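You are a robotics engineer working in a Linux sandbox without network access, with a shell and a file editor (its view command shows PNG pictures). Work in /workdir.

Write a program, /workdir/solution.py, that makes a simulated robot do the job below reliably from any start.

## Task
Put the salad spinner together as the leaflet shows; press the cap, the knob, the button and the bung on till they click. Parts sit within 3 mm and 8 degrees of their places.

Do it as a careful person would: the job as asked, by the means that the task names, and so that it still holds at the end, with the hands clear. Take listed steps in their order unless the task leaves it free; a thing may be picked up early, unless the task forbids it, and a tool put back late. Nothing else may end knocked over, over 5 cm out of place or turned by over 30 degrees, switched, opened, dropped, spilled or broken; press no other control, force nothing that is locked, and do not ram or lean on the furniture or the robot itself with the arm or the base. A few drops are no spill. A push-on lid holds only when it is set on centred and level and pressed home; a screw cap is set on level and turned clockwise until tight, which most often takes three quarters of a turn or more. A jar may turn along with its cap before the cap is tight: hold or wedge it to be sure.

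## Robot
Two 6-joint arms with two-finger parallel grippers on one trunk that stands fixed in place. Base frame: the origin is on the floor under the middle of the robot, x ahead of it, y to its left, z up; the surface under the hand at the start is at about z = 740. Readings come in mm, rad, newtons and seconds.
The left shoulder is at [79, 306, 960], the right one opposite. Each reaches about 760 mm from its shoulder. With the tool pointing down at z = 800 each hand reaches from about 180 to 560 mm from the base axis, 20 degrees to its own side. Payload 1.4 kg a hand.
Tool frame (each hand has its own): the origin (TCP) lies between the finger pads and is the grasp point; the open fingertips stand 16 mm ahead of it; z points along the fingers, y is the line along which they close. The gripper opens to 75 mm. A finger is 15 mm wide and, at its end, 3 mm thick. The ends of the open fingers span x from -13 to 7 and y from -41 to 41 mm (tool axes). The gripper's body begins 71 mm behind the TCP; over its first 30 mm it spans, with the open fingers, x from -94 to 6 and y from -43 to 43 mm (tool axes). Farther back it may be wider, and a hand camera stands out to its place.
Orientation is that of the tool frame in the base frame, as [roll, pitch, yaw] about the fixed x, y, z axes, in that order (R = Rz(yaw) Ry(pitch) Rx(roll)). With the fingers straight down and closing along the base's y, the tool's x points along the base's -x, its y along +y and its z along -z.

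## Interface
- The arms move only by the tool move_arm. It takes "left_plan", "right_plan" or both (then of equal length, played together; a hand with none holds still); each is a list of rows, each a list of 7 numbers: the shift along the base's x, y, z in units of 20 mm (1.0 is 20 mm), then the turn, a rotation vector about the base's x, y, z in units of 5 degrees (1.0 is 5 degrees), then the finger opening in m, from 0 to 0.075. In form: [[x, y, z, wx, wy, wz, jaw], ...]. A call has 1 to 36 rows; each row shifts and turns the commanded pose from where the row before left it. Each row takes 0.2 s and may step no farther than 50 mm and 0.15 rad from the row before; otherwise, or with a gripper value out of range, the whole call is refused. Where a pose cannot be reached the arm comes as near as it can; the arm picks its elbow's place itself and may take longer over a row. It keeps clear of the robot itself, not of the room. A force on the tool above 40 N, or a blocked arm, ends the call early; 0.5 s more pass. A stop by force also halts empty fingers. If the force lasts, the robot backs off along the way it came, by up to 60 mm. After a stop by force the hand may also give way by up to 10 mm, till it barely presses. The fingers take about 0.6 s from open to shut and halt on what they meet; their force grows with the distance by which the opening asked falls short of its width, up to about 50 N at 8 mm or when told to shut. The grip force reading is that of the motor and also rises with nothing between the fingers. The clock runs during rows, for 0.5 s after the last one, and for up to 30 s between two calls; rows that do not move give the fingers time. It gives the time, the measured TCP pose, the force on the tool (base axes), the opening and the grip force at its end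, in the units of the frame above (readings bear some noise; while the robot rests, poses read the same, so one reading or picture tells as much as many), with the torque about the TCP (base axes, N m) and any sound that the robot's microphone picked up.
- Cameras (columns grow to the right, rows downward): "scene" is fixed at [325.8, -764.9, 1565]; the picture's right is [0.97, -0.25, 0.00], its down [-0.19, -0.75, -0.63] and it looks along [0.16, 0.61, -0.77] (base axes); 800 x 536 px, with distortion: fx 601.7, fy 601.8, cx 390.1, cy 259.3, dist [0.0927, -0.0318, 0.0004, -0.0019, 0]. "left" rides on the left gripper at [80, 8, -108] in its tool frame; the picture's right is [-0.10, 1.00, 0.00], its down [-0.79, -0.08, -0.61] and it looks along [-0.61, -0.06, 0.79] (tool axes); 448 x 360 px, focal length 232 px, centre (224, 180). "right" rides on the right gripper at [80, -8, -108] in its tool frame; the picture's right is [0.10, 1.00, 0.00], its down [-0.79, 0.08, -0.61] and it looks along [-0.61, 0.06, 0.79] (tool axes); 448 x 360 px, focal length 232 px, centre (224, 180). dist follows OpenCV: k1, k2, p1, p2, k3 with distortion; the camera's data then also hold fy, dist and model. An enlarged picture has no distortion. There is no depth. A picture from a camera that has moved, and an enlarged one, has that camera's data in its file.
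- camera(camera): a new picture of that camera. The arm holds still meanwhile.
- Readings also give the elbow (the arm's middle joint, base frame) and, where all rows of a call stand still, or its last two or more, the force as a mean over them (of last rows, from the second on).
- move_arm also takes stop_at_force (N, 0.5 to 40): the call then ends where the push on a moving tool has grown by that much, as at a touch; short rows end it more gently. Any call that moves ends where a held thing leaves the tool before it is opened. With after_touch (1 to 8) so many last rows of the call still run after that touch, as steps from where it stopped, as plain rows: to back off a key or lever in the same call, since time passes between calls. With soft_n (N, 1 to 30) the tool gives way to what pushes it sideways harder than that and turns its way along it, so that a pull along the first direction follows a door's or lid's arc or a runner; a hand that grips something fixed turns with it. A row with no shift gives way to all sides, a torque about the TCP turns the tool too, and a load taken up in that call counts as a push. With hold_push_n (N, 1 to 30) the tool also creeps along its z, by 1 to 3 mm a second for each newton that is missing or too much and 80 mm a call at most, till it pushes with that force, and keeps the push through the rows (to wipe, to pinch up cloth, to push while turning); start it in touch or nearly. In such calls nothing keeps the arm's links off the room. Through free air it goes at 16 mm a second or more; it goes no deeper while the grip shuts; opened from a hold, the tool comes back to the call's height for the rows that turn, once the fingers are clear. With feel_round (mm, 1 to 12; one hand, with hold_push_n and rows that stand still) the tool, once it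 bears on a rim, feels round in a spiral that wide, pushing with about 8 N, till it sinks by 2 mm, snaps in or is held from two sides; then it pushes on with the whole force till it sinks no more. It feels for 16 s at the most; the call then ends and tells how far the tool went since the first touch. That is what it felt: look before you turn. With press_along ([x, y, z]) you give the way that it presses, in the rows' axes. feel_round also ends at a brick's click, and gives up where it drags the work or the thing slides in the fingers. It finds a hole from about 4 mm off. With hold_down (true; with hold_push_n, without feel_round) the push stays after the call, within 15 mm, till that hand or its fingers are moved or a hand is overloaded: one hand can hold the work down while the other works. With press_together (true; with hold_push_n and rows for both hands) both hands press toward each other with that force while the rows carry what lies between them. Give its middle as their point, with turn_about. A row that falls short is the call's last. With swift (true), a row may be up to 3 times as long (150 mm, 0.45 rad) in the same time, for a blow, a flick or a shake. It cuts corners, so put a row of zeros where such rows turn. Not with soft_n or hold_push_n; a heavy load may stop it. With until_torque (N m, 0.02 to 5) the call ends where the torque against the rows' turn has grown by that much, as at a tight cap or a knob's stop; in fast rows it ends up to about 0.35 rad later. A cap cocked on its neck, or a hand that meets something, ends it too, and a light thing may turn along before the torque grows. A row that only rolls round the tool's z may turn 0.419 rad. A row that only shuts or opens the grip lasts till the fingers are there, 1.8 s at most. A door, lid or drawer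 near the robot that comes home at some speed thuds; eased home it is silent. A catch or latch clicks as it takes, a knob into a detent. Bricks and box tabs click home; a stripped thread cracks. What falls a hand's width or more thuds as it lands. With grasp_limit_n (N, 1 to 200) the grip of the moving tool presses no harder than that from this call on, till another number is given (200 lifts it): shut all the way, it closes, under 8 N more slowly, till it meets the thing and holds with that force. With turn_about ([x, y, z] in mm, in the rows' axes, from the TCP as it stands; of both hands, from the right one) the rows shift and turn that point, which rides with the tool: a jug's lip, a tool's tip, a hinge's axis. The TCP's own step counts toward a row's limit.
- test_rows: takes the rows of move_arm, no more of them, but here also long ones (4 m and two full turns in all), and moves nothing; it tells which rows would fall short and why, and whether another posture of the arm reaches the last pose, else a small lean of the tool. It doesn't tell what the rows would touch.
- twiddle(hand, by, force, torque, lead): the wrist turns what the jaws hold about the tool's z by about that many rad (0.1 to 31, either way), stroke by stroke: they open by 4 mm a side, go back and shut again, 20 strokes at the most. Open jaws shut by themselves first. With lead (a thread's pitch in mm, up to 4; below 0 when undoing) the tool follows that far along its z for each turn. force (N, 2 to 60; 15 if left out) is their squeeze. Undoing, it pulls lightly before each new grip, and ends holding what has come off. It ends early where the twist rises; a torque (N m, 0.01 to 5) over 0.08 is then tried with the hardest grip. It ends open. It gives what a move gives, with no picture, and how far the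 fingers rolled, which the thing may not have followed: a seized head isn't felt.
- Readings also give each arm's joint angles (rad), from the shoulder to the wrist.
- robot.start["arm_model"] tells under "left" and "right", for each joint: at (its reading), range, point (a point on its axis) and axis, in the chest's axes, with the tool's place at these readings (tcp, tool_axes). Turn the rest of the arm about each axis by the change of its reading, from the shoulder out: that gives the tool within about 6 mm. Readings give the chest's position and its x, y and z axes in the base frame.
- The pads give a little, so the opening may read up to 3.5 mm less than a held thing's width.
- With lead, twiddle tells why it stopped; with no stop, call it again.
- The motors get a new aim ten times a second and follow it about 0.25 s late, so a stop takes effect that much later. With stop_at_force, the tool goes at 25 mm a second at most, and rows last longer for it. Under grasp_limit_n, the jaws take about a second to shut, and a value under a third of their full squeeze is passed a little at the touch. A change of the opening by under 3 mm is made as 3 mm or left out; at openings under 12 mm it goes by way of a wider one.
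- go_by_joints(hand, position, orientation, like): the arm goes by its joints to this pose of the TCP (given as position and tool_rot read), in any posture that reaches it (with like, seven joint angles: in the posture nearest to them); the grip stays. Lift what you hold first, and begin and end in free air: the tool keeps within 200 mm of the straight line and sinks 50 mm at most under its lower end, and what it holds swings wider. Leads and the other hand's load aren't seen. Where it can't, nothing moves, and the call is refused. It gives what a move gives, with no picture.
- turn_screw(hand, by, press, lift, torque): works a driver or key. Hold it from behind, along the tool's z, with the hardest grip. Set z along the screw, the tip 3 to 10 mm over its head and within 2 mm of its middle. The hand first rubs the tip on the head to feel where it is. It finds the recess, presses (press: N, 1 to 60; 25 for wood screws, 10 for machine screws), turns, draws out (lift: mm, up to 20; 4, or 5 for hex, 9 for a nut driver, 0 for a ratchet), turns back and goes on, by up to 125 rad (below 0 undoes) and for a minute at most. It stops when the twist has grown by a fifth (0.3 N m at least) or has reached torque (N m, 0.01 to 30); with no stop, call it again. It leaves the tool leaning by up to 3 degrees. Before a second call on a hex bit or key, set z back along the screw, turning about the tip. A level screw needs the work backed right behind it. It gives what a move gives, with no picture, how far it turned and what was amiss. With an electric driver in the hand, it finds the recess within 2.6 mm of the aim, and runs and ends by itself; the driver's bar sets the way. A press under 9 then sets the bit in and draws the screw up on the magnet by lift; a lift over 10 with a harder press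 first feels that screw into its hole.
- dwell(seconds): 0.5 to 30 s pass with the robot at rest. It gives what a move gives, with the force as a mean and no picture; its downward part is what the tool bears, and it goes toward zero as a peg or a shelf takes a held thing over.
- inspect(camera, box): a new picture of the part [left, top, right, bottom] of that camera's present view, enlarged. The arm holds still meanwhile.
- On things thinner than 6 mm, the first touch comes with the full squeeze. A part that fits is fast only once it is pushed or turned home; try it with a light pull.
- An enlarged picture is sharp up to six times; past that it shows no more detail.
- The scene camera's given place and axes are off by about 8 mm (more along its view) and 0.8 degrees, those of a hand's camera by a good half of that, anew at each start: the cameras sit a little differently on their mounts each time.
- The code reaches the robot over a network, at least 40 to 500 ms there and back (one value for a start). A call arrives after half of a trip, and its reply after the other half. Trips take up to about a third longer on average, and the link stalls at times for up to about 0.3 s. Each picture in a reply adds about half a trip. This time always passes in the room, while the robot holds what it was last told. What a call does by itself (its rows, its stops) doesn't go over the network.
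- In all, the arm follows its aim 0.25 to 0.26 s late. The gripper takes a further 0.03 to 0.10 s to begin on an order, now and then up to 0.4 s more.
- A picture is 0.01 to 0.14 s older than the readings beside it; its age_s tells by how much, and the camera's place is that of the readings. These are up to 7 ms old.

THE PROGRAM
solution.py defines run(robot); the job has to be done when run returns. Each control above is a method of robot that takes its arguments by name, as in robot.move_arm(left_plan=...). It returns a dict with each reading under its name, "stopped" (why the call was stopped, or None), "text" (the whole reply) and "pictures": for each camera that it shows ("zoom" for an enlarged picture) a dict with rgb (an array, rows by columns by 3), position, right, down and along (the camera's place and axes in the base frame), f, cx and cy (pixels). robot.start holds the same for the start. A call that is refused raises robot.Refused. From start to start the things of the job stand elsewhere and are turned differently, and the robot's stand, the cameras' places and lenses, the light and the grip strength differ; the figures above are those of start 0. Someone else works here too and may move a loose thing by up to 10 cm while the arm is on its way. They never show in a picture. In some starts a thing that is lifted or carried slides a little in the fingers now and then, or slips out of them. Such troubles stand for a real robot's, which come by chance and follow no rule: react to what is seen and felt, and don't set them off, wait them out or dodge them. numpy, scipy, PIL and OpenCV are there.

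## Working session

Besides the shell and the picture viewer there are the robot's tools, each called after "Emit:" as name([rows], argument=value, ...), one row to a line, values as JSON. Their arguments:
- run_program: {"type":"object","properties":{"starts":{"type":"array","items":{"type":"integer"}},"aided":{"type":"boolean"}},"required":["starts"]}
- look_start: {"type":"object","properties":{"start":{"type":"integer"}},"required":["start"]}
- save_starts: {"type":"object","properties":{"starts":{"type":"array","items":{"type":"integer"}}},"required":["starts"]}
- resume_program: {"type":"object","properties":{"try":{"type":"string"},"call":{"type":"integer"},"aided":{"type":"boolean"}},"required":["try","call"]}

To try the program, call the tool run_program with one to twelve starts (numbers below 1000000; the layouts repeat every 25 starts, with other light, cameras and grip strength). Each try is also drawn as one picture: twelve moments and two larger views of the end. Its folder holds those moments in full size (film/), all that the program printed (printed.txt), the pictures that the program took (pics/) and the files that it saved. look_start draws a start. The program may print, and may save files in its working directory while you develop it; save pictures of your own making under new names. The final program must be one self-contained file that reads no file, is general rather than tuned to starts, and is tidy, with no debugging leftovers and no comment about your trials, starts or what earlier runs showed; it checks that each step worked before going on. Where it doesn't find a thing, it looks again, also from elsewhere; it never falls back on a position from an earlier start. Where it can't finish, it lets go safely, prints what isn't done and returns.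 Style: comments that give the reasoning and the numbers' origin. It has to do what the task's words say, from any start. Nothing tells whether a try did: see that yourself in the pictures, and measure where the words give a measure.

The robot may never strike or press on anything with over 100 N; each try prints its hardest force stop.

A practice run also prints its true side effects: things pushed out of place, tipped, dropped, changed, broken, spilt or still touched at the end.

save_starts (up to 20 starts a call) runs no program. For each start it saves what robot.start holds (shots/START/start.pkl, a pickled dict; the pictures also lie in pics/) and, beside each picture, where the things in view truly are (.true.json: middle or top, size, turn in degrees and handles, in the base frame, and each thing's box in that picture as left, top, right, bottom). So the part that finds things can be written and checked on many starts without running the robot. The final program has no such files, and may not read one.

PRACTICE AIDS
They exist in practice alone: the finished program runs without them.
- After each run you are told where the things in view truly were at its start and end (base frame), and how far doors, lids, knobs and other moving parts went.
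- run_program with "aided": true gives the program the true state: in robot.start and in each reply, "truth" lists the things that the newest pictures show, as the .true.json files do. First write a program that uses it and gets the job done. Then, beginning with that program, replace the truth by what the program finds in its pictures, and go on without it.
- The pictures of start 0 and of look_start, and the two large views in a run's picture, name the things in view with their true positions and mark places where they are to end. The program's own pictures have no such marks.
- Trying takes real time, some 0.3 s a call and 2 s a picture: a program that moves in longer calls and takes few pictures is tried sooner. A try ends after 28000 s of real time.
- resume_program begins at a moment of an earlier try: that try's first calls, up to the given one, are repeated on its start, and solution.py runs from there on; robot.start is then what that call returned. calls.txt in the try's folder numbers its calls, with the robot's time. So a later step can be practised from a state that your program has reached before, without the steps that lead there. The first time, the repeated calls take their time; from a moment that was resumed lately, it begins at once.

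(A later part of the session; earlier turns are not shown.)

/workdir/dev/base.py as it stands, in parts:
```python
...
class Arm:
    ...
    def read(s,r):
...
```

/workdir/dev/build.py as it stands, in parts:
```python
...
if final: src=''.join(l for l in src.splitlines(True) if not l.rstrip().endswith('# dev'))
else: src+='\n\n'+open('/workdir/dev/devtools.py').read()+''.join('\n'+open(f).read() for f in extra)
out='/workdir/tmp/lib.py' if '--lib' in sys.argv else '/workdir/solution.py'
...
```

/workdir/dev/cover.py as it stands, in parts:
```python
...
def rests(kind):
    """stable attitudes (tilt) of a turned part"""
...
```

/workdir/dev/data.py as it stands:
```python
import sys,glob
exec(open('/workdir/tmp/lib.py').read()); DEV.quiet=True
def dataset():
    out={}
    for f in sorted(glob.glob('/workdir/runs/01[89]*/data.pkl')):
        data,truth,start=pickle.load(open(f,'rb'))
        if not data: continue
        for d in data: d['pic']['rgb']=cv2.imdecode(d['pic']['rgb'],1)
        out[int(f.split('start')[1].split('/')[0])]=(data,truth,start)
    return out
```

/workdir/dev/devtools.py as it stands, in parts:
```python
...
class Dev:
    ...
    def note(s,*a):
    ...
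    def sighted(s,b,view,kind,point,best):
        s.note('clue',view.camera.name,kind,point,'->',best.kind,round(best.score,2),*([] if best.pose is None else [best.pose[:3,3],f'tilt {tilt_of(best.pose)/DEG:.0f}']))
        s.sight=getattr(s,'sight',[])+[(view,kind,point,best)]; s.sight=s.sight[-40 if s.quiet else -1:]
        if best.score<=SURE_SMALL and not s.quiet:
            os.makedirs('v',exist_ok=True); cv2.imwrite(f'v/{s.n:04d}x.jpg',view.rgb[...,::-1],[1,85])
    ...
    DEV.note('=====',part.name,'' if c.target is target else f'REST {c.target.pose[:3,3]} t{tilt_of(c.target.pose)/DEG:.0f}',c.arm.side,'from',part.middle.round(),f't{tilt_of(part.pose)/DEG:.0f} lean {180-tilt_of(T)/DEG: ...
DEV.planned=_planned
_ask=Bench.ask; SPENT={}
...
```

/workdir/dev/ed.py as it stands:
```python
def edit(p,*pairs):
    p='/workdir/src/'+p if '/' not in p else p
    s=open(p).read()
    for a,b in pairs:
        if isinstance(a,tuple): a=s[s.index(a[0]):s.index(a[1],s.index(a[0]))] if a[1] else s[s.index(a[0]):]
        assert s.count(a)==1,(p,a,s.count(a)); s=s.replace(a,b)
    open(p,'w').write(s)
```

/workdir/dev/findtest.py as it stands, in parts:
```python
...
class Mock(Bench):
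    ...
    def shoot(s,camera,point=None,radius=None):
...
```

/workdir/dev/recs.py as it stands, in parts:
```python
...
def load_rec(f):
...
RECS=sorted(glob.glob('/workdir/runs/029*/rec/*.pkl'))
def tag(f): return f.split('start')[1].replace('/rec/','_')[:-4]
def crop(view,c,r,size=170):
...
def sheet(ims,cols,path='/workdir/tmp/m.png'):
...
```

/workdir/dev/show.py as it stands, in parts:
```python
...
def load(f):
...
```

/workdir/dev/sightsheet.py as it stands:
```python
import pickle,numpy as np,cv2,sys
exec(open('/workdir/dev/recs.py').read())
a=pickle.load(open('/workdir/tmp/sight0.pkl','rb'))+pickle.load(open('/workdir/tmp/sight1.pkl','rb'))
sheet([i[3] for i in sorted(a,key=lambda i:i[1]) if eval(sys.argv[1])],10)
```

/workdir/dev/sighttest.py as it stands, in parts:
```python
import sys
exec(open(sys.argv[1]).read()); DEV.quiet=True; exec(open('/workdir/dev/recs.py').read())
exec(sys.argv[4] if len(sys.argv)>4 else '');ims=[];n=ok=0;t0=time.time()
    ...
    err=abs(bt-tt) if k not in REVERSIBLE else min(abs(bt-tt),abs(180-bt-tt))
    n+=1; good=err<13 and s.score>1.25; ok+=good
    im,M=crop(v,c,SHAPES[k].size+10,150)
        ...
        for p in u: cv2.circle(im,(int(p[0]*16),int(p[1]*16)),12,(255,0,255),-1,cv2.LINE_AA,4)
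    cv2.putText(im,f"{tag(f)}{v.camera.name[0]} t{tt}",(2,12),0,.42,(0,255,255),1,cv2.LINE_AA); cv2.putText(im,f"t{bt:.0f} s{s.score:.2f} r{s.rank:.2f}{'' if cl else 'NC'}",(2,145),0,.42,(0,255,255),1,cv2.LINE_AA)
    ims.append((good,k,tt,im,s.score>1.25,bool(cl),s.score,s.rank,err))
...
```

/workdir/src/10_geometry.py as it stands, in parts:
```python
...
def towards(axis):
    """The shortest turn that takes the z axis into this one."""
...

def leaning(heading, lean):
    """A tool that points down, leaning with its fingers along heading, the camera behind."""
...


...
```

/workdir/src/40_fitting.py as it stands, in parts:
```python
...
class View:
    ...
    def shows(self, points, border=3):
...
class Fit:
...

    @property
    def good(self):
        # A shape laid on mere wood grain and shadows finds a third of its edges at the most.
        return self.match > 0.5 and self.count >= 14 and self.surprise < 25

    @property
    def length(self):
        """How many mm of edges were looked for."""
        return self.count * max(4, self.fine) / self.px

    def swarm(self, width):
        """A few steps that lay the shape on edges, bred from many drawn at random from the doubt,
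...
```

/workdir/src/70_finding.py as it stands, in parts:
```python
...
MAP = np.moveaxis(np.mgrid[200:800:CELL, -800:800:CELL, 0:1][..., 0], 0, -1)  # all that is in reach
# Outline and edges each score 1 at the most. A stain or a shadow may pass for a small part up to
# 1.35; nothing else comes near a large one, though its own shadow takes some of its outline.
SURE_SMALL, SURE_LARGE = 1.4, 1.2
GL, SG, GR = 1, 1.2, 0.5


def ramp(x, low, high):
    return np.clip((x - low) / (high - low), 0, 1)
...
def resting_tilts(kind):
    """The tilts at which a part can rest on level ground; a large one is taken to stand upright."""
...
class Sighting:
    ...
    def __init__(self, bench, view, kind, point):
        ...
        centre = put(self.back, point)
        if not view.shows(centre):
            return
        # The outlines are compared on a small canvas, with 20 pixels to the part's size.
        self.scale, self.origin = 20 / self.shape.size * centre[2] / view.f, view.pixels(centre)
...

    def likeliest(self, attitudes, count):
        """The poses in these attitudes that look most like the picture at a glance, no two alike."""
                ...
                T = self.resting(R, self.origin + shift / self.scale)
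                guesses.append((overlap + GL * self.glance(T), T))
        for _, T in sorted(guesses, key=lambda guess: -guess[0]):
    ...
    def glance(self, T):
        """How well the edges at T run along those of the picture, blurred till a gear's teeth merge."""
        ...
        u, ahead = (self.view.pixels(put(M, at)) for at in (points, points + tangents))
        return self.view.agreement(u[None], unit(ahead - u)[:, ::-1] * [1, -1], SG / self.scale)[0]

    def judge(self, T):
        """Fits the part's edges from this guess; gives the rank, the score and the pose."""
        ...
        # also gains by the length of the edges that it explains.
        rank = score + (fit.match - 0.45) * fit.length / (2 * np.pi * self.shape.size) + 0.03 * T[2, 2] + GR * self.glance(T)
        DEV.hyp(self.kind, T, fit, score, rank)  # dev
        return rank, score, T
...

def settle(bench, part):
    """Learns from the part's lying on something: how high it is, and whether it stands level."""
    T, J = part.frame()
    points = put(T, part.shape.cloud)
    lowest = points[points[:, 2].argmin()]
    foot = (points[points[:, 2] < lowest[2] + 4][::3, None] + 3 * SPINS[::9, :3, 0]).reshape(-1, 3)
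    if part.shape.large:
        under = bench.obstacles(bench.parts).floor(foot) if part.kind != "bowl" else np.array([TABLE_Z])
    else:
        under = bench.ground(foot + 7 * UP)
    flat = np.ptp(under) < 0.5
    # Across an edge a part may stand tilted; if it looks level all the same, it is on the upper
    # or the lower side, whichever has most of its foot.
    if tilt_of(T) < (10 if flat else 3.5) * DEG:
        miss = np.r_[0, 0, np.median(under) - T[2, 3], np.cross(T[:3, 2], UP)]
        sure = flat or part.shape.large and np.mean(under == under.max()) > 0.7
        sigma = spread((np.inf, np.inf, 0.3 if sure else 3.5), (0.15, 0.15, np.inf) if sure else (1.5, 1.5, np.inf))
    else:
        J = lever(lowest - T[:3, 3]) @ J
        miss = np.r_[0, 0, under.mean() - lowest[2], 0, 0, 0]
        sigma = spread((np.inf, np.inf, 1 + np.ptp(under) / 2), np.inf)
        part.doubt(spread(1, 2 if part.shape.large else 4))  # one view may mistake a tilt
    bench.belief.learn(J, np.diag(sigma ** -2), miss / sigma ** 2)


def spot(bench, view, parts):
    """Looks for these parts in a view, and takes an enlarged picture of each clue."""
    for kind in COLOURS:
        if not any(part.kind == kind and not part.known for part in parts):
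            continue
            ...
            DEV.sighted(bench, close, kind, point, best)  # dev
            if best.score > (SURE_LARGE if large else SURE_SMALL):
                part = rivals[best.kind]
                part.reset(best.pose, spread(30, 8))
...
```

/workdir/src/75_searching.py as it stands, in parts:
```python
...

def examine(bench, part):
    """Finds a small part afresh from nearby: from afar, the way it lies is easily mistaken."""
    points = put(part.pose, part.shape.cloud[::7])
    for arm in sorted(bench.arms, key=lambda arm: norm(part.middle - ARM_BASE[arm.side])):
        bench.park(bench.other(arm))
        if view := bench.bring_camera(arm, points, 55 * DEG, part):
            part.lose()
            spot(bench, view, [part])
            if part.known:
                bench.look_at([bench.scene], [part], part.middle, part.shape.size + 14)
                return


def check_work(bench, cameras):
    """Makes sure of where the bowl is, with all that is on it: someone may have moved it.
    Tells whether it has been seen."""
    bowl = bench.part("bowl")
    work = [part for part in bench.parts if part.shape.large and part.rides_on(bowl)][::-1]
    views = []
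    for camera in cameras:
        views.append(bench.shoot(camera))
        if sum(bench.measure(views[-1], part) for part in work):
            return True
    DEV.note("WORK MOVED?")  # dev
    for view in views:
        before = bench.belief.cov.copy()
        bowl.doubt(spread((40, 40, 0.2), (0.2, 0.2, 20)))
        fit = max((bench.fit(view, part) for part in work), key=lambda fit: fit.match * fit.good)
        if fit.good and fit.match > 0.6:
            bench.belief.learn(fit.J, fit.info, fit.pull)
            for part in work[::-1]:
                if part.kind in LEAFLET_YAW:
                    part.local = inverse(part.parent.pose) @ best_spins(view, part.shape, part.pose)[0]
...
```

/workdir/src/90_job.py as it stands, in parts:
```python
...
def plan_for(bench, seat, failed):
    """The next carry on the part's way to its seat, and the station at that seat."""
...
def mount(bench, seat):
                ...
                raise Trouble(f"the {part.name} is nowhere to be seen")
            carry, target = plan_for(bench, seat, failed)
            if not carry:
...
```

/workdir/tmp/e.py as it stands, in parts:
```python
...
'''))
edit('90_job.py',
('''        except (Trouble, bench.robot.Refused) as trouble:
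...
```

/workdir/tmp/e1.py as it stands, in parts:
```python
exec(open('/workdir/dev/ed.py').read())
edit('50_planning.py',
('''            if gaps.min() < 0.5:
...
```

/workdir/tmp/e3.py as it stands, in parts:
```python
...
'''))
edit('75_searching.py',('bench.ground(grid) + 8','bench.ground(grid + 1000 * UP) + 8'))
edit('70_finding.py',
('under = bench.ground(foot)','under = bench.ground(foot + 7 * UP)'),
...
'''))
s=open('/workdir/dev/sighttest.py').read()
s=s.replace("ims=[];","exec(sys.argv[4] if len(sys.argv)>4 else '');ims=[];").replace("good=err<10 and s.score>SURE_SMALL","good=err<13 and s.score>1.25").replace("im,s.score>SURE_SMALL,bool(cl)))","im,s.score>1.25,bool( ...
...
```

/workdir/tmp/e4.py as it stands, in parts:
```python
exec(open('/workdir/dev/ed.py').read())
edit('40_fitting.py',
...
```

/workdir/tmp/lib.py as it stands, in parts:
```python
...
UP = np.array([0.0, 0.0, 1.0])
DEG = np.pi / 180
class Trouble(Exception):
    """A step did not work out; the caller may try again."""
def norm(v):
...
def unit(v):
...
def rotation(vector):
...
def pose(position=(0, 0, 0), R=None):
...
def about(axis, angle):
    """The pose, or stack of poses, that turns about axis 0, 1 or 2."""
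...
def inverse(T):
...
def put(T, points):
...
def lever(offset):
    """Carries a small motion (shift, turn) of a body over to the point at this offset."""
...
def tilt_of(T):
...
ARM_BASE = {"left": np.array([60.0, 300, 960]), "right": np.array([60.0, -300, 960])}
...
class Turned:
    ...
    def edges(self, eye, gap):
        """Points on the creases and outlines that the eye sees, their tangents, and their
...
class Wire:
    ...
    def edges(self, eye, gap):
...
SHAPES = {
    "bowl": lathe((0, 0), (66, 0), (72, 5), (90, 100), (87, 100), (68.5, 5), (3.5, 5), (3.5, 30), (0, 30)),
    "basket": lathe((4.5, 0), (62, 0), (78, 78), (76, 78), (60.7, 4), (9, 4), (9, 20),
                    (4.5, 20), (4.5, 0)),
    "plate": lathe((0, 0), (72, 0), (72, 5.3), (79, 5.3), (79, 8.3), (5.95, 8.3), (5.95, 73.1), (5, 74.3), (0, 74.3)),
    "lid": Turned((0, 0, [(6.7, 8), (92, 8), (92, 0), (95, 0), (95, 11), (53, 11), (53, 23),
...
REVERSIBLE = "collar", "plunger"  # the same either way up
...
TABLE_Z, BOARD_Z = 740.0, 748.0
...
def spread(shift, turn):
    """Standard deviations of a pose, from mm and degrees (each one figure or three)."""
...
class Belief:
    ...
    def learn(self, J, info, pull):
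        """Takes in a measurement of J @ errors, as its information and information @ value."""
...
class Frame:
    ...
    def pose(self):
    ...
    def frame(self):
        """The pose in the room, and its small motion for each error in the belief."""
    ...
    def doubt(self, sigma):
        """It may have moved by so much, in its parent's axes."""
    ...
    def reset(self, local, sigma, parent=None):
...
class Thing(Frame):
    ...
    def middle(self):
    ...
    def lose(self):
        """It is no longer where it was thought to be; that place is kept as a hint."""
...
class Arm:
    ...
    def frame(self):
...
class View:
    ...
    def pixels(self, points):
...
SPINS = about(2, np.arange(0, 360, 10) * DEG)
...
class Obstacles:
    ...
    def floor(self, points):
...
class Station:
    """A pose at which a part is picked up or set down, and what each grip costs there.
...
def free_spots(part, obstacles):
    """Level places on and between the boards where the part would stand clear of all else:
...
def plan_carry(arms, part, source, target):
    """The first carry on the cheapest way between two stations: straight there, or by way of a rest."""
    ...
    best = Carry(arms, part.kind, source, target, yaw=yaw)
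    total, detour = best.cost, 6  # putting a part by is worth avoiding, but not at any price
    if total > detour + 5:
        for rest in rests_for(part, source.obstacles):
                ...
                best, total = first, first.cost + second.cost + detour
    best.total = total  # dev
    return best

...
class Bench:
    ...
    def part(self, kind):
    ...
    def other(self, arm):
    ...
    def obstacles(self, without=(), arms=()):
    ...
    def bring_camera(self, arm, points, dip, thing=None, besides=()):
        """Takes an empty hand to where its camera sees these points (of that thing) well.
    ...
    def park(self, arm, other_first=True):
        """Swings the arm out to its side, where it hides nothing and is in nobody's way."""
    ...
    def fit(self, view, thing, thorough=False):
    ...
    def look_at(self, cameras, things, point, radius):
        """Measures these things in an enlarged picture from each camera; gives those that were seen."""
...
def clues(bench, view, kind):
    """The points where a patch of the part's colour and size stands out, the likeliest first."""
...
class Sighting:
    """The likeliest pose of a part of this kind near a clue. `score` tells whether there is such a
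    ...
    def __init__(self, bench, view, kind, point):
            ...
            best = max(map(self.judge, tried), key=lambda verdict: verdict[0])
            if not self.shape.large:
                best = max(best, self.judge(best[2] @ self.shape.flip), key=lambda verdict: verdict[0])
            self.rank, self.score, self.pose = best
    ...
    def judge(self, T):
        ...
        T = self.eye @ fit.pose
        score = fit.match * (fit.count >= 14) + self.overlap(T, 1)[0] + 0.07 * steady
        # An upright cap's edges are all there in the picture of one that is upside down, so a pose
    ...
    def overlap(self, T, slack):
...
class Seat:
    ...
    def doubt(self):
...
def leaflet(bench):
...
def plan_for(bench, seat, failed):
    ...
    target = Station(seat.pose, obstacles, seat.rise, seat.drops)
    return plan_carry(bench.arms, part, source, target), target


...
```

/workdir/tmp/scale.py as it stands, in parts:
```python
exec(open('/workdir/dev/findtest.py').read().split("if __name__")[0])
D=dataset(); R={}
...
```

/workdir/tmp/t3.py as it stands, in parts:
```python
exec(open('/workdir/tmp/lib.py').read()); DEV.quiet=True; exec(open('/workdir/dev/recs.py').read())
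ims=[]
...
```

View /workdir/tmp/m.png

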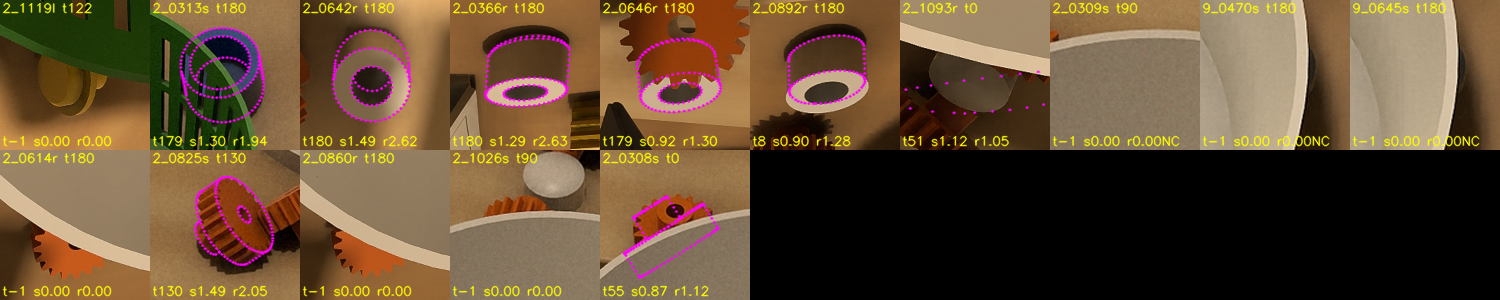

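```bash
cd /workdir; cat dev/findtest.py; cat > tmp/t4.py <<'E'
import sys
exec(open('/workdir/tmp/lib.py').read()); DEV.quiet=True; exec(open('/workdir/dev/recs.py').read())
out=[]
for f in RECS[int(sys.argv[1])::4]:
    b,v,k,c,t=load_rec(f); e=v.camera.pose[:3,3]
    for kind in 'cap','collar','plunger','planet','sun','bung':
        for p in clues(b,v,kind)[:3]:
            own=norm(unit(p-e)-unit(c-e))*norm(c-e)<20
            if own and kind==k: continue
            s=Sighting(b,v,kind,p)
            if s.pose is None: continue
            im,M=crop(v,p,SHAPES[kind].size+10,150); P=inverse(v.camera.pose)@s.pose; u=v.pixels(put(P,SHAPES[kind].edges(inverse(P)[:3,3],1.6)[0]))@M[:,:2].T+M[:,2]
            for q in u: cv2.circle(im,(int(q[0]*16),int(q[1]*16)),12,(255,0,255),-1,cv2.LINE_AA,4)
            cv2.putText(im,f"{tag(f)} {kind}",(2,12),0,.42,(0,255,255),1,cv2.LINE_AA); cv2.putText(im,f"s{s.score:.2f} r{s.rank:.2f}",(2,145),0,.42,(0,255,255),1,cv2.LINE_AA)
            out.append((s.rank,im))
pickle.dump(out,open(f'/workdir/tmp/false{sys.argv[1]}.pkl','wb'))
E
export OMP_NUM_THREADS=1; timeout 500 python3 tmp/t4.py 0 & timeout 500 python3 tmp/t4.py 1; wait; python3 - <<'E'
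import pickle,numpy as np,cv2
exec(open('/workdir/dev/recs.py').read())
a=sum((pickle.load(open(f'/workdir/tmp/false{i}.pkl','rb')) for i in (0,1)),[]); a.sort(key=lambda x:-x[0]); sheet([x[1] for x in a[:40]],10); print(len(a))
a=sum((pickle.load(open(f'/workdir/tmp/sight{i}.pkl','rb')) for i in (0,1)),[])
for k in sorted({i[1] for i in a}): print(k,np.sort([i[7] for i in a if i[1]==k and i[0]]).round(2)[:8])
E
```

```text
exec(open('/workdir/dev/data.py').read())
class Mock(Bench):
    def __init__(s,data,start):
        super().__init__(type('R',(),{'start':start})); s.data=data; s.shots=0
        for a,(side,T,w,q) in zip(s.arms,data[0]['arms']): a.take_pose(tool_at(side,q))
    def shoot(s,camera,point=None,radius=None):
        s.shots+=1; best=s.data[0]
        if point is not None:
            for d in s.data:
                if d['cam']=='scene' and d['pic']['f']>best['pic']['f']:
                    v=View(camera,d['pic']); P=put(inverse(camera.pose),point)
                    if v.shows(P,.62*radius*v.f/P[2]): best=d
        return View(camera,best['pic'])
def report(b,truth):
    out=[]; off=b.part('bowl').middle-[t for t in truth if t['name']=='spinner bowl'][0]['centre']; off[2]=0
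    for p in b.parts+b.boards:
        ts=[t for t in truth if TRUE[t['name']]==p.kind]
        if not p.known: out.append(f'{p.kind}:MISSING'); continue
        if not ts: continue
        t=min(ts,key=lambda t:norm(p.middle-t['centre'])); e=p.middle-off-t['centre']-(UP*4 if p.kind=='board' else 0)
        et=tilt_of(p.pose)/DEG-t['tilt']; ey=wrap(yaw_of(p.pose)-(t['yaw']+(90 if p.kind=='board' else 0))*DEG)/DEG if p.kind in('lid','wheel','board') else 0
        if norm(e[:2])>12 or abs(e[2])>3 or abs(et)>5 or abs(ey)>4: out.append(f"{p.kind}:e{e.round()} tilt{tilt_of(p.pose)/DEG:.0f}/{t['tilt']} yaw{ey:.0f}")
    return out
if __name__=='__main__':
  D=dataset(); DEV.boards=[]; DEV.note=lambda *a:a[0]=='board' and DEV.boards.append(round(a[1],2)); DEV.verbose='-v' in sys.argv; ks=[int(a) for a in sys.argv[1:] if a.isdigit()] or D
  for k in ks:
    data,truth,start=D[k]; b=Mock(data,start); t0=time.time(); DEV.sight=[]
    v=b.shoot(b.scene); big=[p for p in b.parts if p.shape.radius>20]
    spot(b,v,big); t1=time.time()
    if b.part('bowl').known:
        find_boards(b,board_slopes(b,v)); [b.measure(v,t) for t in b.boards]
        for p in big:
            if p.known and p.kind!='bowl': settle(b,p)
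    t2=time.time(); spot(b,v,b.parts)
    print(k,f'{t1-t0:.1f} {t2-t1:.1f} {time.time()-t2:.1f}s',b.shots,'shots',*report(b,truth))
    print('     B',*DEV.boards); DEV.boards=[]
    print('    ',' '.join(f"{kind[:4]}{'' if best.kind==kind else '>'+best.kind[:4]}{best.score:.2f}" for _,kind,_,best in DEV.sight))
266
bung [2.75 2.86 2.88 2.88 2.91 2.95 2.98 3.  ]
button [1.94 2.56 2.57 2.58 2.59 2.63 2.68 2.69]
cap [2.34 2.62 2.63 2.66 2.84 2.85 2.87 2.95]
collar [2.51 3.   3.06 3.07 3.19 3.2  3.2  3.21]
knob [2.29 2.33 2.34 2.36 2.38 2.38 2.44 2.47]
planet [2.05 2.12 2.2  2.22 2.24 2.25 2.28 2.28]
plunger [2.2  2.29 2.38 2.45 2.55 2.61 2.66 2.72]
sun [2.07 2.15 2.24 2.24 2.26 2.27 2.3  2.33]
```

View /workdir/tmp/m.png

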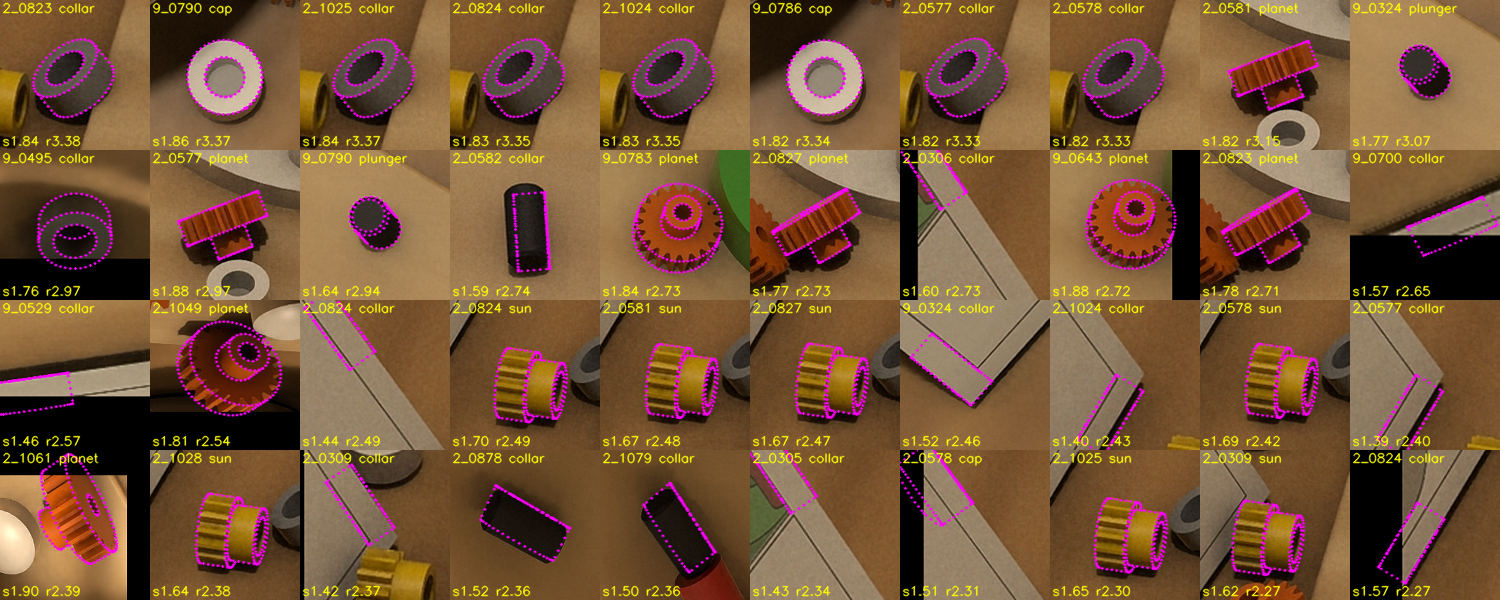

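```bash
cd /workdir; cat > tmp/e5.py <<'E'
exec(open('/workdir/dev/ed.py').read())
edit('70_finding.py',
('''        if not view.shows(centre):
            return
''','''        # Cut off by the picture's border, a sheet of paper may look like a small part.
        if not view.shows(centre, 0 if self.shape.large else 1.2 * self.shape.size * view.f / max(centre[2], 20)):
            return
'''),
('overlap + GL * self.glance(T)','overlap + self.glance(T)'),
('SG / self.scale','1.2 / self.scale'),
('''        rank = score + (fit.match - 0.45) * fit.length / (2 * np.pi * self.shape.size) + 0.03 * T[2, 2] + GR * self.glance(T)
''','''        rank = score + (fit.match - 0.45) * fit.length / (2 * np.pi * self.shape.size) + self.glance(T) / 2
'''),
('''GL, SG, GR = 1, 1.2, 0.5
''',''))
E
python3 tmp/e5.py; python3 dev/build.py --lib; export OMP_NUM_THREADS=1; timeout 500 python3 tmp/t4.py 0 & timeout 500 python3 tmp/t4.py 1; wait; python3 - <<'E'
import pickle,numpy as np,cv2
exec(open('/workdir/dev/recs.py').read())
a=sum((pickle.load(open(f'/workdir/tmp/false{i}.pkl','rb')) for i in (0,1)),[]); a.sort(key=lambda x:-x[0]); sheet([x[1] for x in a if x[0]<2.8][:40],10); print(len(a))
E
```

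```text
/workdir/tmp/lib.py 2571 lines
196
```

View /workdir/tmp/m.png

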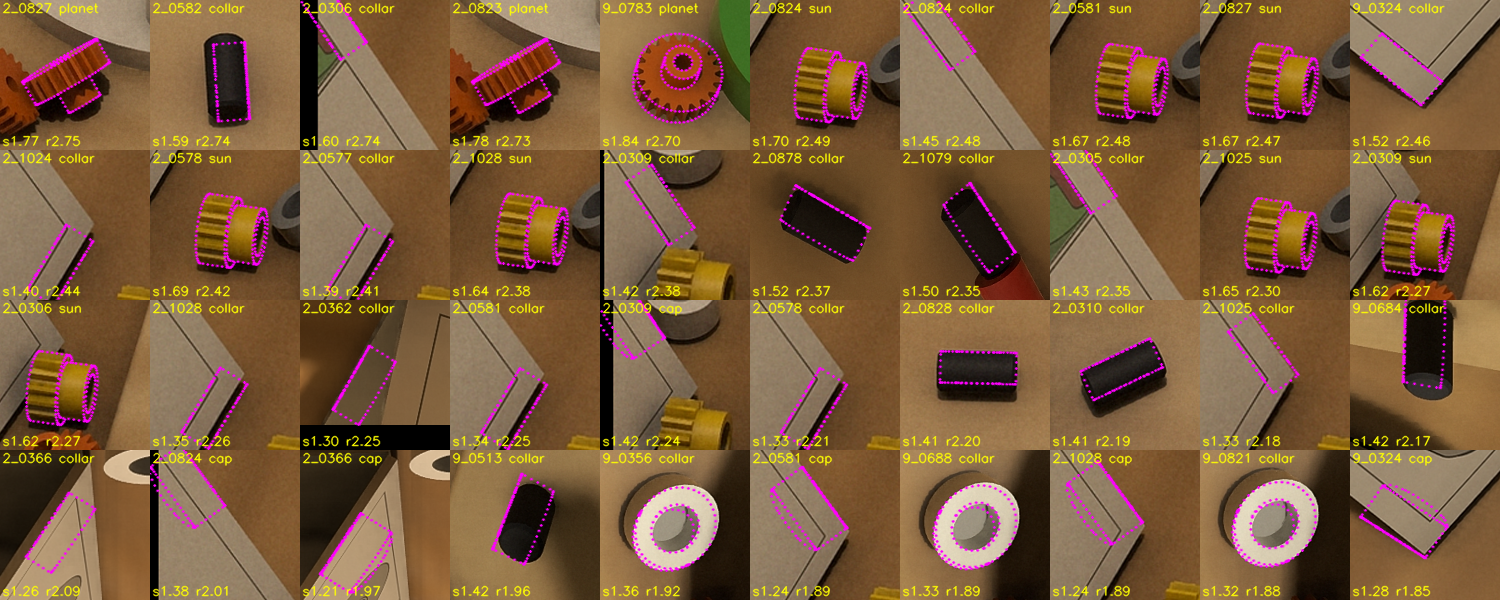

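```bash
cd /workdir; cat > tmp/e6.py <<'E'
exec(open('/workdir/dev/ed.py').read())
edit('70_finding.py',
(('# Outline and edges each score 1 at the most.','def ramp('),'\n\n'),
('''    def likeliest(self, attitudes, count):''','''    @property
    def sure(self):
        """Outline and edges each score 1 at the most. Nothing else comes near a large part, though its
        own shadow takes some of its outline. Stains and shadows rank up to 1.9 as small parts; printed
        lines rank up to 2.7 as a dull ring that is seen edge-on, which is a mere rectangle."""
        if self.score < 1.2 or self.shape.large:
            return self.score > 1.2
        edge_on = abs(unit(self.pose[:3, 3] - self.eye[:3, 3]) @ self.pose[:3, 2]) < 0.25
        return self.rank > (2.9 if edge_on and self.kind in ("cap", "collar") else 1.95)

    def likeliest(self, attitudes, count):'''),
(('def settle(bench, part):','def spot('),'''def settle(bench, part):
    """Learns from the part's lying on something: how high it is, and at which tilt it rests."""
    T, J = part.frame()
    points, large = put(T, part.shape.cloud), part.shape.large
    foot = points[points[:, 2] < points[:, 2].min() + (4 if large else 9)]
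    foot = (foot[::3, None] + 3 * SPINS[::9, :3, 0]).reshape(-1, 3)
    under = bench.obstacles(bench.parts).floor(foot) if large else bench.ground(foot + 7 * UP)
    under = np.array([TABLE_Z]) if part.kind == "bowl" else under
    flat = np.ptp(under) < 0.5
    # Across an edge a part may rest at any tilt; if it looks steady all the same, it is on the
    # upper or the lower side, whichever has most of its foot.
    rest, hinge = min(resting_tilts(part.kind), key=lambda tilt: abs(tilt - tilt_of(T))), unit(np.cross(UP, T[:3, 2]))
    info, turn = np.zeros((6, 6)), (rest - tilt_of(T)) * hinge
    if norm(turn) < (10 if flat else 3.5) * DEG:
        sure = flat or large and np.mean(under == under.max()) > 0.7
        level = np.sin(rest) < 0.1
        info[2, 2] = (3.5 if not sure else 0.3 if level else 0.7) ** -2
        info[3:, 3:] = (np.diag([1, 1, 0]) if level else np.outer(hinge, hinge)) / (DEG * (0.15 if sure and level else 1.5)) ** 2
        ground = np.median(under)
    else:
        info[2, 2], ground, turn = (1.5 + np.ptp(under) / 2) ** -2, under.mean(), 0 * turn
        part.doubt(spread(1, 2 if large else 4))  # one view may mistake a tilt
    J = lever(part.middle - T[:3, 3]) @ J
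    sink = part.middle[2] + ((points - part.middle) @ rotation(turn)[2]).min() - ground
    if sink < 5 + 3 * np.sqrt(J[2] @ bench.belief.cov @ J[2]):  # else it hangs on a pin, or lies on another part
        bench.belief.learn(J, info, info @ np.r_[0, 0, -sink, turn])


'''),
('''            if best.score > (SURE_LARGE if large else SURE_SMALL):
''','''            if best.sure:
'''))
edit('75_searching.py',
(('def examine(bench, part):','def check_work('),'''def examine(bench, part):
    """Judges how a small part lies from three sides: from one, that is easily mistaken."""
    points, radius, sightings, cameras = put(part.pose, part.shape.cloud[::7]), part.shape.size + 25, [], [bench.scene]

    def sight(camera):
        part.known = False  # its own colour is to count as unexplained
        sightings.append(Sighting(bench, bench.shoot(camera, part.middle, radius), part.kind, part.middle))
        part.known = True

    for arm in sorted(bench.arms, key=lambda arm: norm(part.middle - ARM_BASE[arm.side])):
        bench.park(bench.other(arm))
        for dip in 45 * DEG, 60 * DEG:
            if bench.bring_camera(arm, points, dip, part, [unit(part.middle - seen.eye[:3, 3]) for seen in sightings]):
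                sight(arm.camera)
        if sightings:
            cameras.insert(0, arm.camera)
            break
    sight(bench.scene)
    sightings = [seen for seen in sightings if seen.sure]
    readings = [part.pose] + [seen.pose @ turn for seen in sightings for turn in (np.eye(4), part.shape.flip)]
    ranks = [sum(seen.judge(T)[0] for seen in sightings) for T in readings]
    DEV.note("EXAMINE", part.kind, *[f"t{tilt_of(T) / DEG:.0f}:{r:.1f}" for T, r in zip(readings, ranks)])  # dev
    if max(ranks) > ranks[0] + 0.15:
        part.reset(readings[np.argmax(ranks)], spread(6, 5))
    if not bench.look_at(cameras, [part], part.middle, radius):
        part.lose()
        raise Trouble(f"the {part.name} is not where it seemed to be")
    if not part.parent:
        settle(bench, part)


'''))
edit('90_job.py',
(('            carry, target = plan_for(bench, seat, failed)','            DEV.planned'),'''            if not (examined or part.shape.large) and (failures or tilt_of(part.pose) > 3 * DEG):
                examine(bench, part)
            examined = True
            carry, target = plan_for(bench, seat, failed)
            if not carry:
                if part.shape.large:
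                    raise Trouble(f"no grip takes the {part.name} to its place")
                shove(bench, part)
                examined = False
                continue
'''))
s=open('/workdir/dev/devtools.py').read()
s=s.replace("round(best.score,2),","round(best.score,2),round(best.rank,2),").replace("if best.score<=SURE_SMALL and not s.quiet","if not best.sure and not s.quiet")
open('/workdir/dev/devtools.py','w').write(s)
s=open('/workdir/dev/findtest.py').read()
s=s.replace("{best.score:.2f}","{best.score:.2f}/{best.rank:.1f}")
open('/workdir/dev/findtest.py','w').write(s)
E
python3 tmp/e6.py; python3 dev/build.py --lib; sed -n 1,30p dev/data.py; grep -n "towards(" src/*.py; sed -n 8,16p src/70_finding.py
```

```text
/workdir/tmp/lib.py 2599 lines
import sys,glob
exec(open('/workdir/tmp/lib.py').read()); DEV.quiet=True
def dataset():
    out={}
    for f in sorted(glob.glob('/workdir/runs/01[89]*/data.pkl')):
        data,truth,start=pickle.load(open(f,'rb'))
        if not data: continue
        for d in data: d['pic']['rgb']=cv2.imdecode(d['pic']['rgb'],1)
        out[int(f.split('start')[1].split('/')[0])]=(data,truth,start)
    return out
src/10_geometry.py:108:def towards(axis):
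           "cap": "white", "collar": "grey", "plunger": "black"}
DULL = "white", "grey", "black"  # the hands and the other parts show these too
CELL = 2.0  # mm to a cell of the table's map
MAP = np.moveaxis(np.mgrid[200:800:CELL, -800:800:CELL, 0:1][..., 0], 0, -1)  # all that is in reach


def ramp(x, low, high):
    return np.clip((x - low) / (high - low), 0, 1)
```

```bash
cd /workdir; python3 - <<'E'
exec(open('/workdir/dev/ed.py').read())
edit('10_geometry.py',(('def towards(axis):','def leaning('),''))
E
python3 dev/build.py --lib; export OMP_NUM_THREADS=1; python3 -c "
import glob;print([f.split('start')[1].split('/')[0] for f in sorted(glob.glob('/workdir/runs/01[89]*/data.pkl'))])"; timeout 550 python3 dev/findtest.py 2>&1 | grep -v "^     B" | cut -c1-330 > tmp/a.txt; cat tmp/a.txt
```

```text
/workdir/tmp/lib.py 2592 lines
['50', '53', '63', '73', '52', '57', '60', '62', '67', '74']
50 2.9 1.0 17.1s 16 shots
     bowl>lid1.76/3.6 bowl1.58/2.3 plat1.88/2.9 bask1.83/3.4 whee1.83/3.1 knob1.64/2.4 butt1.79/2.9 plan1.75/2.5 plan1.72/2.5 plan1.72/2.5 sun>bung1.83/3.0 sun1.70/2.8 cap1.80/2.9 coll1.69/3.2 plun1.80/3.0
53 2.9 1.0 17.6s 17 shots knob:e[-4.  1.  3.] tilt83/83 yaw0 plunger:e[-2.  3.  1.] tilt180/0 yaw0
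     bowl>lid1.77/3.7 bowl1.78/3.1 plat1.90/2.9 bask1.89/3.7 whee1.84/3.1 knob1.65/2.5 butt1.76/2.9 plan1.72/2.5 plan1.77/2.5 plan1.77/2.5 sun>bung1.76/3.0 sun1.84/3.0 cap1.78/2.9 coll1.72/3.3 plun1.04/1.8 plun1.81/3.0
63 2.8 0.9 17.5s 19 shots collar:e[ 0. -1.  1.] tilt180/0 yaw0 plunger:e[  72. -496.    1.] tilt43/0 yaw0
     bowl>lid1.77/3.7 bowl>plat1.86/2.9 bowl1.80/3.2 bask1.89/3.7 whee1.83/3.1 knob1.70/2.5 butt1.79/3.0 plan1.68/2.4 plan1.78/2.6 plan1.78/2.6 sun>bung1.64/2.6 sun1.81/2.9 cap1.77/2.9 coll1.70/3.2 plun1.20/1.4 plun0.86/1.3 plun1.07/1.2 plun1.28/2.7
73 3.1 1.0 15.5s 16 shots plunger:e[-1.  0.  1.] tilt180/0 yaw0 board:e[  -0. -557.   -0.] tilt0/0 yaw0
     bowl>lid1.75/3.6 bowl1.59/2.4 plat1.85/2.9 bask1.89/3.7 whee1.83/3.1 knob1.80/2.7 butt1.87/3.1 plan1.77/2.5 plan1.70/2.4 plan1.66/2.4 sun>bung1.83/3.0 sun1.77/2.6 cap1.87/3.0 coll1.74/3.3 plun1.85/3.1
52 2.8 1.0 18.3s 21 shots
     bowl>lid1.77/3.7 bowl1.81/3.1 plat1.87/2.9 bask1.93/3.6 whee1.85/3.1 knob1.73/2.5 butt1.84/3.0 plan1.72/2.5 plan1.78/2.6 plan1.79/2.6 sun>bung1.81/3.0 sun1.71/2.9 cap>coll1.70/3.2 cap1.75/2.8 plun0.00/0.0 plun0.00/0.0 plun0.00/0.0 plun0.72/1.0 plun0.00/0.0 plun1.83/3.1
57 3.0 0.9 14.8s 16 shots
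     bowl>lid1.76/3.6 bowl1.80/3.0 plat1.91/3.0 bask1.86/3.4 whee1.84/3.1 knob1.59/2.3 butt1.86/3.1 plan1.76/2.5 plan1.71/2.5 plan1.76/2.5 sun>bung1.87/3.2 sun1.69/2.9 cap1.85/3.0 coll1.69/3.2 plun1.89/3.1
60 2.8 1.1 20.5s 20 shots plunger:e[ 188. -623.    2.] tilt147/0 yaw0 button:e[-8.  1.  2.] tilt11/0 yaw0
     bowl>lid1.79/3.8 bowl1.78/3.1 plat1.93/3.0 bask1.92/3.8 whee1.87/3.2 knob1.66/2.5 butt1.89/3.1 plan1.65/2.6 plan1.64/2.5 plan1.64/2.6 sun>bung1.89/3.3 sun1.58/2.3 cap1.77/2.9 coll1.73/3.3 plun0.00/0.0 plun0.00/0.0 plun0.93/1.4 plun0.80/1.0 plun1.26/2.7
62 3.1 1.2 23.2s 22 shots plate:e[-9. 10. 11.] tilt5/0 yaw0 planet:MISSING collar:e[ 1. -1.  0.] tilt180/0 yaw0 plunger:e[-1.  1.  1.] tilt180/0 yaw0 button:MISSING bung:e[   30. -1003.    -8.] tilt122/0 yaw0 board:e[151.   2.   0.] tilt0/0 yaw-1
     bowl>lid1.73/3.8 bowl1.44/2.4 plat1.75/2.5 bask1.85/3.6 whee1.84/3.1 knob1.73/2.7 butt0.71/1.1 plan1.55/2.3 plan1.60/2.5 plan1.16/1.7 plan0.00/0.0 plan0.00/0.0 sun1.75/2.9 bung0.93/0.9 bung1.06/1.2 bung0.96/1.0 bung1.23/2.9 cap1.76/2.9 coll1.91/3.5 plun1.04/1.4 plun1.77/2.9
67 2.9 0.9 15.8s 16 shots planet:e[-3.  1.  4.] tilt20/20 yaw0 collar:e[-2. -0.  1.] tilt180/0 yaw0 cap:e[-2. -0.  3.] tilt14/0 yaw0 plunger:e[-0. -0.  1.] tilt180/0 yaw0 board:e[   6. -568.   -0.] tilt0/0 yaw-2
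     bowl>lid1.78/3.8 bowl1.61/2.4 plat1.80/2.8 bask1.89/3.7 whee1.84/3.1 knob1.72/2.6 butt1.80/3.0 plan1.73/2.5 plan1.72/2.5 plan1.72/2.5 sun>bung1.86/3.1 sun1.67/2.7 cap1.80/2.9 coll1.67/3.2 plun1.92/3.2
74 3.9 1.2 35.5s 35 shots basket:e[12. -4.  0.] tilt0/0 yaw0 plate:MISSING lid:e[-12.  -3.   1.] tilt0/0 yaw-2 sun:e[-11. -10.   1.] tilt0/0 yaw0 wheel:e[-15.   5.   2.] tilt0/0 yaw-1 collar:MISSING plunger:e[ 2. -7.  1.] tilt180/0 yaw0 button:e[ 269. -924.   -3.] tilt103/0 yaw0 bung:MISSING board:e[  9. -10.  -0.] tilt0/0 yaw-2
     bowl>lid1.73/3.7 bowl1.31/1.9 plat0.82/0.6 plat0.97/0.9 plat0.64/0.2 plat0.60/0.1 bask1.75/3.0 whee1.87/3.1 plat0.81/0.6 plat0.96/0.8 knob1.71/2.7 butt0.85/1.1 butt1.26/2.0 plan1.81/2.6 plan1.64/2.3 plan1.80/2.6 sun1.76/2.8 bung0.83/1.1 bung0.00/0.0 bung0.00/0.0 bung0.00/0.0 cap1.56/2.6 coll1.52/2.4 coll1.15/1.4 coll1.36/2.
```

```bash
cd /workdir; cat > tmp/e7.py <<'E'
exec(open('/workdir/dev/ed.py').read())
edit('70_finding.py',
(('''        """Outline and edges each score 1 at the most.''','    def likeliest('),'''        """Outline and edges each score 1 at the most. Nothing else comes near a large part, though its
        own shadow takes some of its outline. A stain or a drawing may score 1.3 as a small part, and
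        printed lines even more as a dull ring that is seen edge-on, which is a mere rectangle."""
        if self.score < 1.4 or self.shape.large:
            return self.shape.large and self.score > 1.2
        edge_on = abs(unit(self.pose[:3, 3] - self.eye[:3, 3]) @ self.pose[:3, 2]) < 0.25
        return self.rank > (2.9 if edge_on and self.kind in ("cap", "collar") else 1.9)

'''),
('''            if not self.shape.large:
                best = max(best,''','''            if not self.shape.large and kind not in REVERSIBLE:
                best = max(best,'''),
('''self.overlap(T, 1)[0] + 0.07 * steady''','''self.overlap(T, 1)[0] + 0.05 * steady'''),
('''        rank = score + (fit.match - 0.45) * fit.length / (2 * np.pi * self.shape.size) + self.glance(T) / 2
''','''        explained = (fit.match - 0.45) * fit.length / (2 * np.pi * self.shape.size)
        rank = score + explained + self.glance(T) / 2 + 0.15 * steady
'''))
edit('75_searching.py',
('''    readings = [part.pose] + [seen.pose @ turn for seen in sightings for turn in (np.eye(4), part.shape.flip)]
''','''    readings = [part.pose] + [seen.pose for seen in sightings]
    readings += [T @ part.shape.flip for T in readings[1:] if part.kind not in REVERSIBLE]
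'''))
edit('90_job.py',
('''    return plan_carry(bench.arms, part, source, target), target
''','''    carry = plan_carry(bench.arms, part, source, target)
    if part.kind in REVERSIBLE and tilt_of(part.pose) > 45 * DEG:  # either end may go down
        other = plan_carry(bench.arms, part, Station(part.pose @ part.shape.flip, obstacles, failed=failed), target)
        if other.total < carry.total:
            carry, part.local = other, part.local @ part.shape.flip
    return carry, target
'''))
edit('50_planning.py',
('''    total, detour = best.cost, 6  # putting a part by is worth avoiding, but not at any price
''','''    total, detour = best.cost, 6  # putting a part by is worth avoiding, but not at any price
'''),
('''    best.total = total  # dev
''','''    best.total = total
'''))
s=open('/workdir/dev/sighttest.py').read()
s=s.replace("s.score>1.25","s.sure")
open('/workdir/dev/sighttest.py','w').write(s)
E
python3 tmp/e7.py; python3 dev/build.py --lib; export OMP_NUM_THREADS=1; (timeout 550 python3 dev/findtest.py 2>&1 | grep -v "^    " | cut -c1-230 > tmp/a.txt) & timeout 280 python3 dev/sighttest.py tmp/lib.py 0 2;  timeout 280 python3 dev/sighttest.py tmp/lib.py 1 2; wait; cat tmp/a.txt; python3 dev/sightsheet.py 'not i[0] or i[8]>5'
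```

```text
/workdir/tmp/lib.py 2599 lines
99 104 wrong but sure 0 no clue 7 104.81206941604614
96 104 wrong but sure 0 no clue 5 113.797287940979
50 3.2 1.0 17.7s 16 shots
53 2.8 0.9 13.8s 17 shots knob:e[-4.  1.  3.] tilt83/83 yaw0
63 2.3 0.8 15.8s 20 shots
73 2.6 0.8 13.1s 16 shots board:e[  -0. -557.   -0.] tilt0/0 yaw0
52 2.5 0.9 14.0s 21 shots
57 2.5 0.8 13.9s 16 shots
60 2.4 0.9 17.7s 20 shots plunger:MISSING
62 3.0 1.2 21.4s 24 shots plate:e[-9. 10. 11.] tilt5/0 yaw0 planet:MISSING button:MISSING bung:MISSING board:e[151.   2.   0.] tilt0/0 yaw-1
67 2.7 0.9 15.4s 16 shots planet:e[-3.  1.  3.] tilt20/20 yaw0 board:e[   6. -568.   -0.] tilt0/0 yaw-2
74 3.6 1.0 34.7s 36 shots basket:e[12. -4.  0.] tilt0/0 yaw0 plate:MISSING lid:e[-12.  -3.   1.] tilt0/0 yaw-2 sun:e[-11. -10.   1.] tilt0/0 yaw0 wheel:e[-15.   5.   2.] tilt0/0 yaw-1 collar:MISSING button:MISSING bung:MISSING boa
```

View /workdir/tmp/m.png

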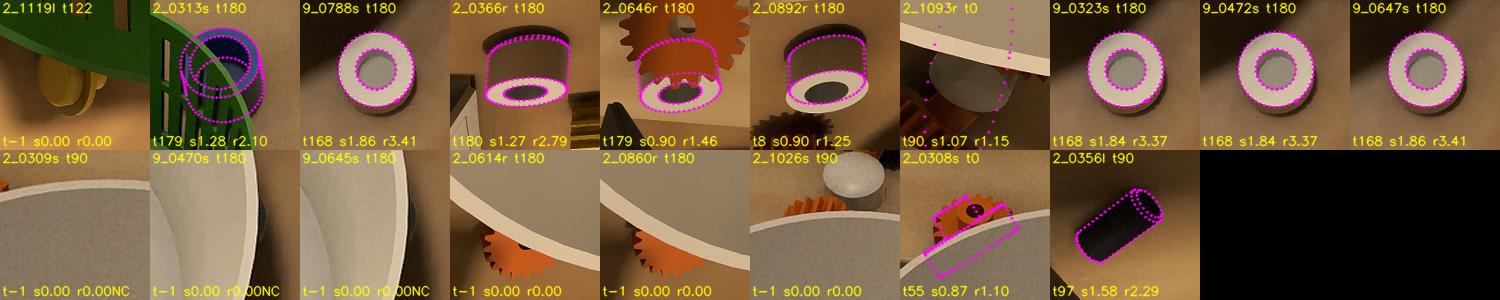

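```bash
cd /workdir; cat > dev/cover3.py <<'E'
"""plans for dropped parts in all resting attitudes: python3 dev/cover3.py seed n kinds..."""
import sys,glob
exec(open('/workdir/tmp/lib.py').read()); DEV.quiet=True
rng=np.random.default_rng(int(sys.argv[1])); n=int(sys.argv[2])
for kind in sys.argv[3:]:
    cks=sorted(f[len('/workdir/runs/'):] for f in glob.glob(f'/workdir/runs/028*/ck/*[0-9]_{kind}.pkl'))
    for tilt in resting_tilts(kind)[1:]:
        if kind in REVERSIBLE and tilt>3: continue
        out=[]; t0=time.time()
        for _ in range(n):
            b,i=restore(object(),cks[rng.integers(len(cks))]); seat=leaflet(b)[i-1]; p=seat.part
            sp=free_spots(p,b.obstacles([p])); sp=sp[(sp[:,0]>280)&(sp[:,0]<620)&(np.abs(sp[:,1])<380)]; at=sp[rng.integers(len(sp)),:3]
            T=about(2,rng.uniform(0,6.3))@about(1,tilt); T[:3,3]=at-T[:3,:3]@p.shape.middle; T[2,3]+=at[2]-put(T,p.shape.cloud)[:,2].min()
            p.reset(T,spread(1,1)); p.known=True
            c,t=plan_for(b,seat,[])
            out.append(f'{c.total:.0f}'+'R'*(c.target is not t) if c else f'NONE({at[0]:.0f},{at[1]:.0f})')
        print(kind,round(tilt/DEG),*out,f'{(time.time()-t0)/n:.0f}s',flush=True)
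E
export OMP_NUM_THREADS=1; timeout 560 python3 dev/cover3.py 0 10 sun planet collar cap > tmp/a.txt & timeout 560 python3 dev/cover3.py 0 10 knob plunger button bung > tmp/b.txt; wait; cat tmp/a.txt tmp/b.txt
```

```text
sun 90 5 2 NONE(578,-28) 4 6 7 11R 7 8 4 4s
sun 180 17R 16R 18R 14R 14R 19R 14R 19R 15R 16R 17s
planet 90 7 6 NONE(498,166) 7 4 5 15R 3 2 14R 8s
planet 130 11R 11R 13R 13R 11R 13R 13R 12R NONE(539,-53) 12R 18s
knob 83 3 1 4 1 10R 10R 6 4 3 2 2s
knob 180 13R 12R 12R 12R 12R 12R 12R 11R 11R 12R 9s
plunger 90 8 19R 16R 7 6 7 7 7 8 9 17s
button 90 2 10R 1 2 9R 11R 2 11R 10R 4 4s
button 180 14R 11R 11R 13R 12R 11R 14R 12R 13R 12R 9s
bung 122 14R 15R 13 14R 14R 14R 18R 15R 15R 14R 10s
```

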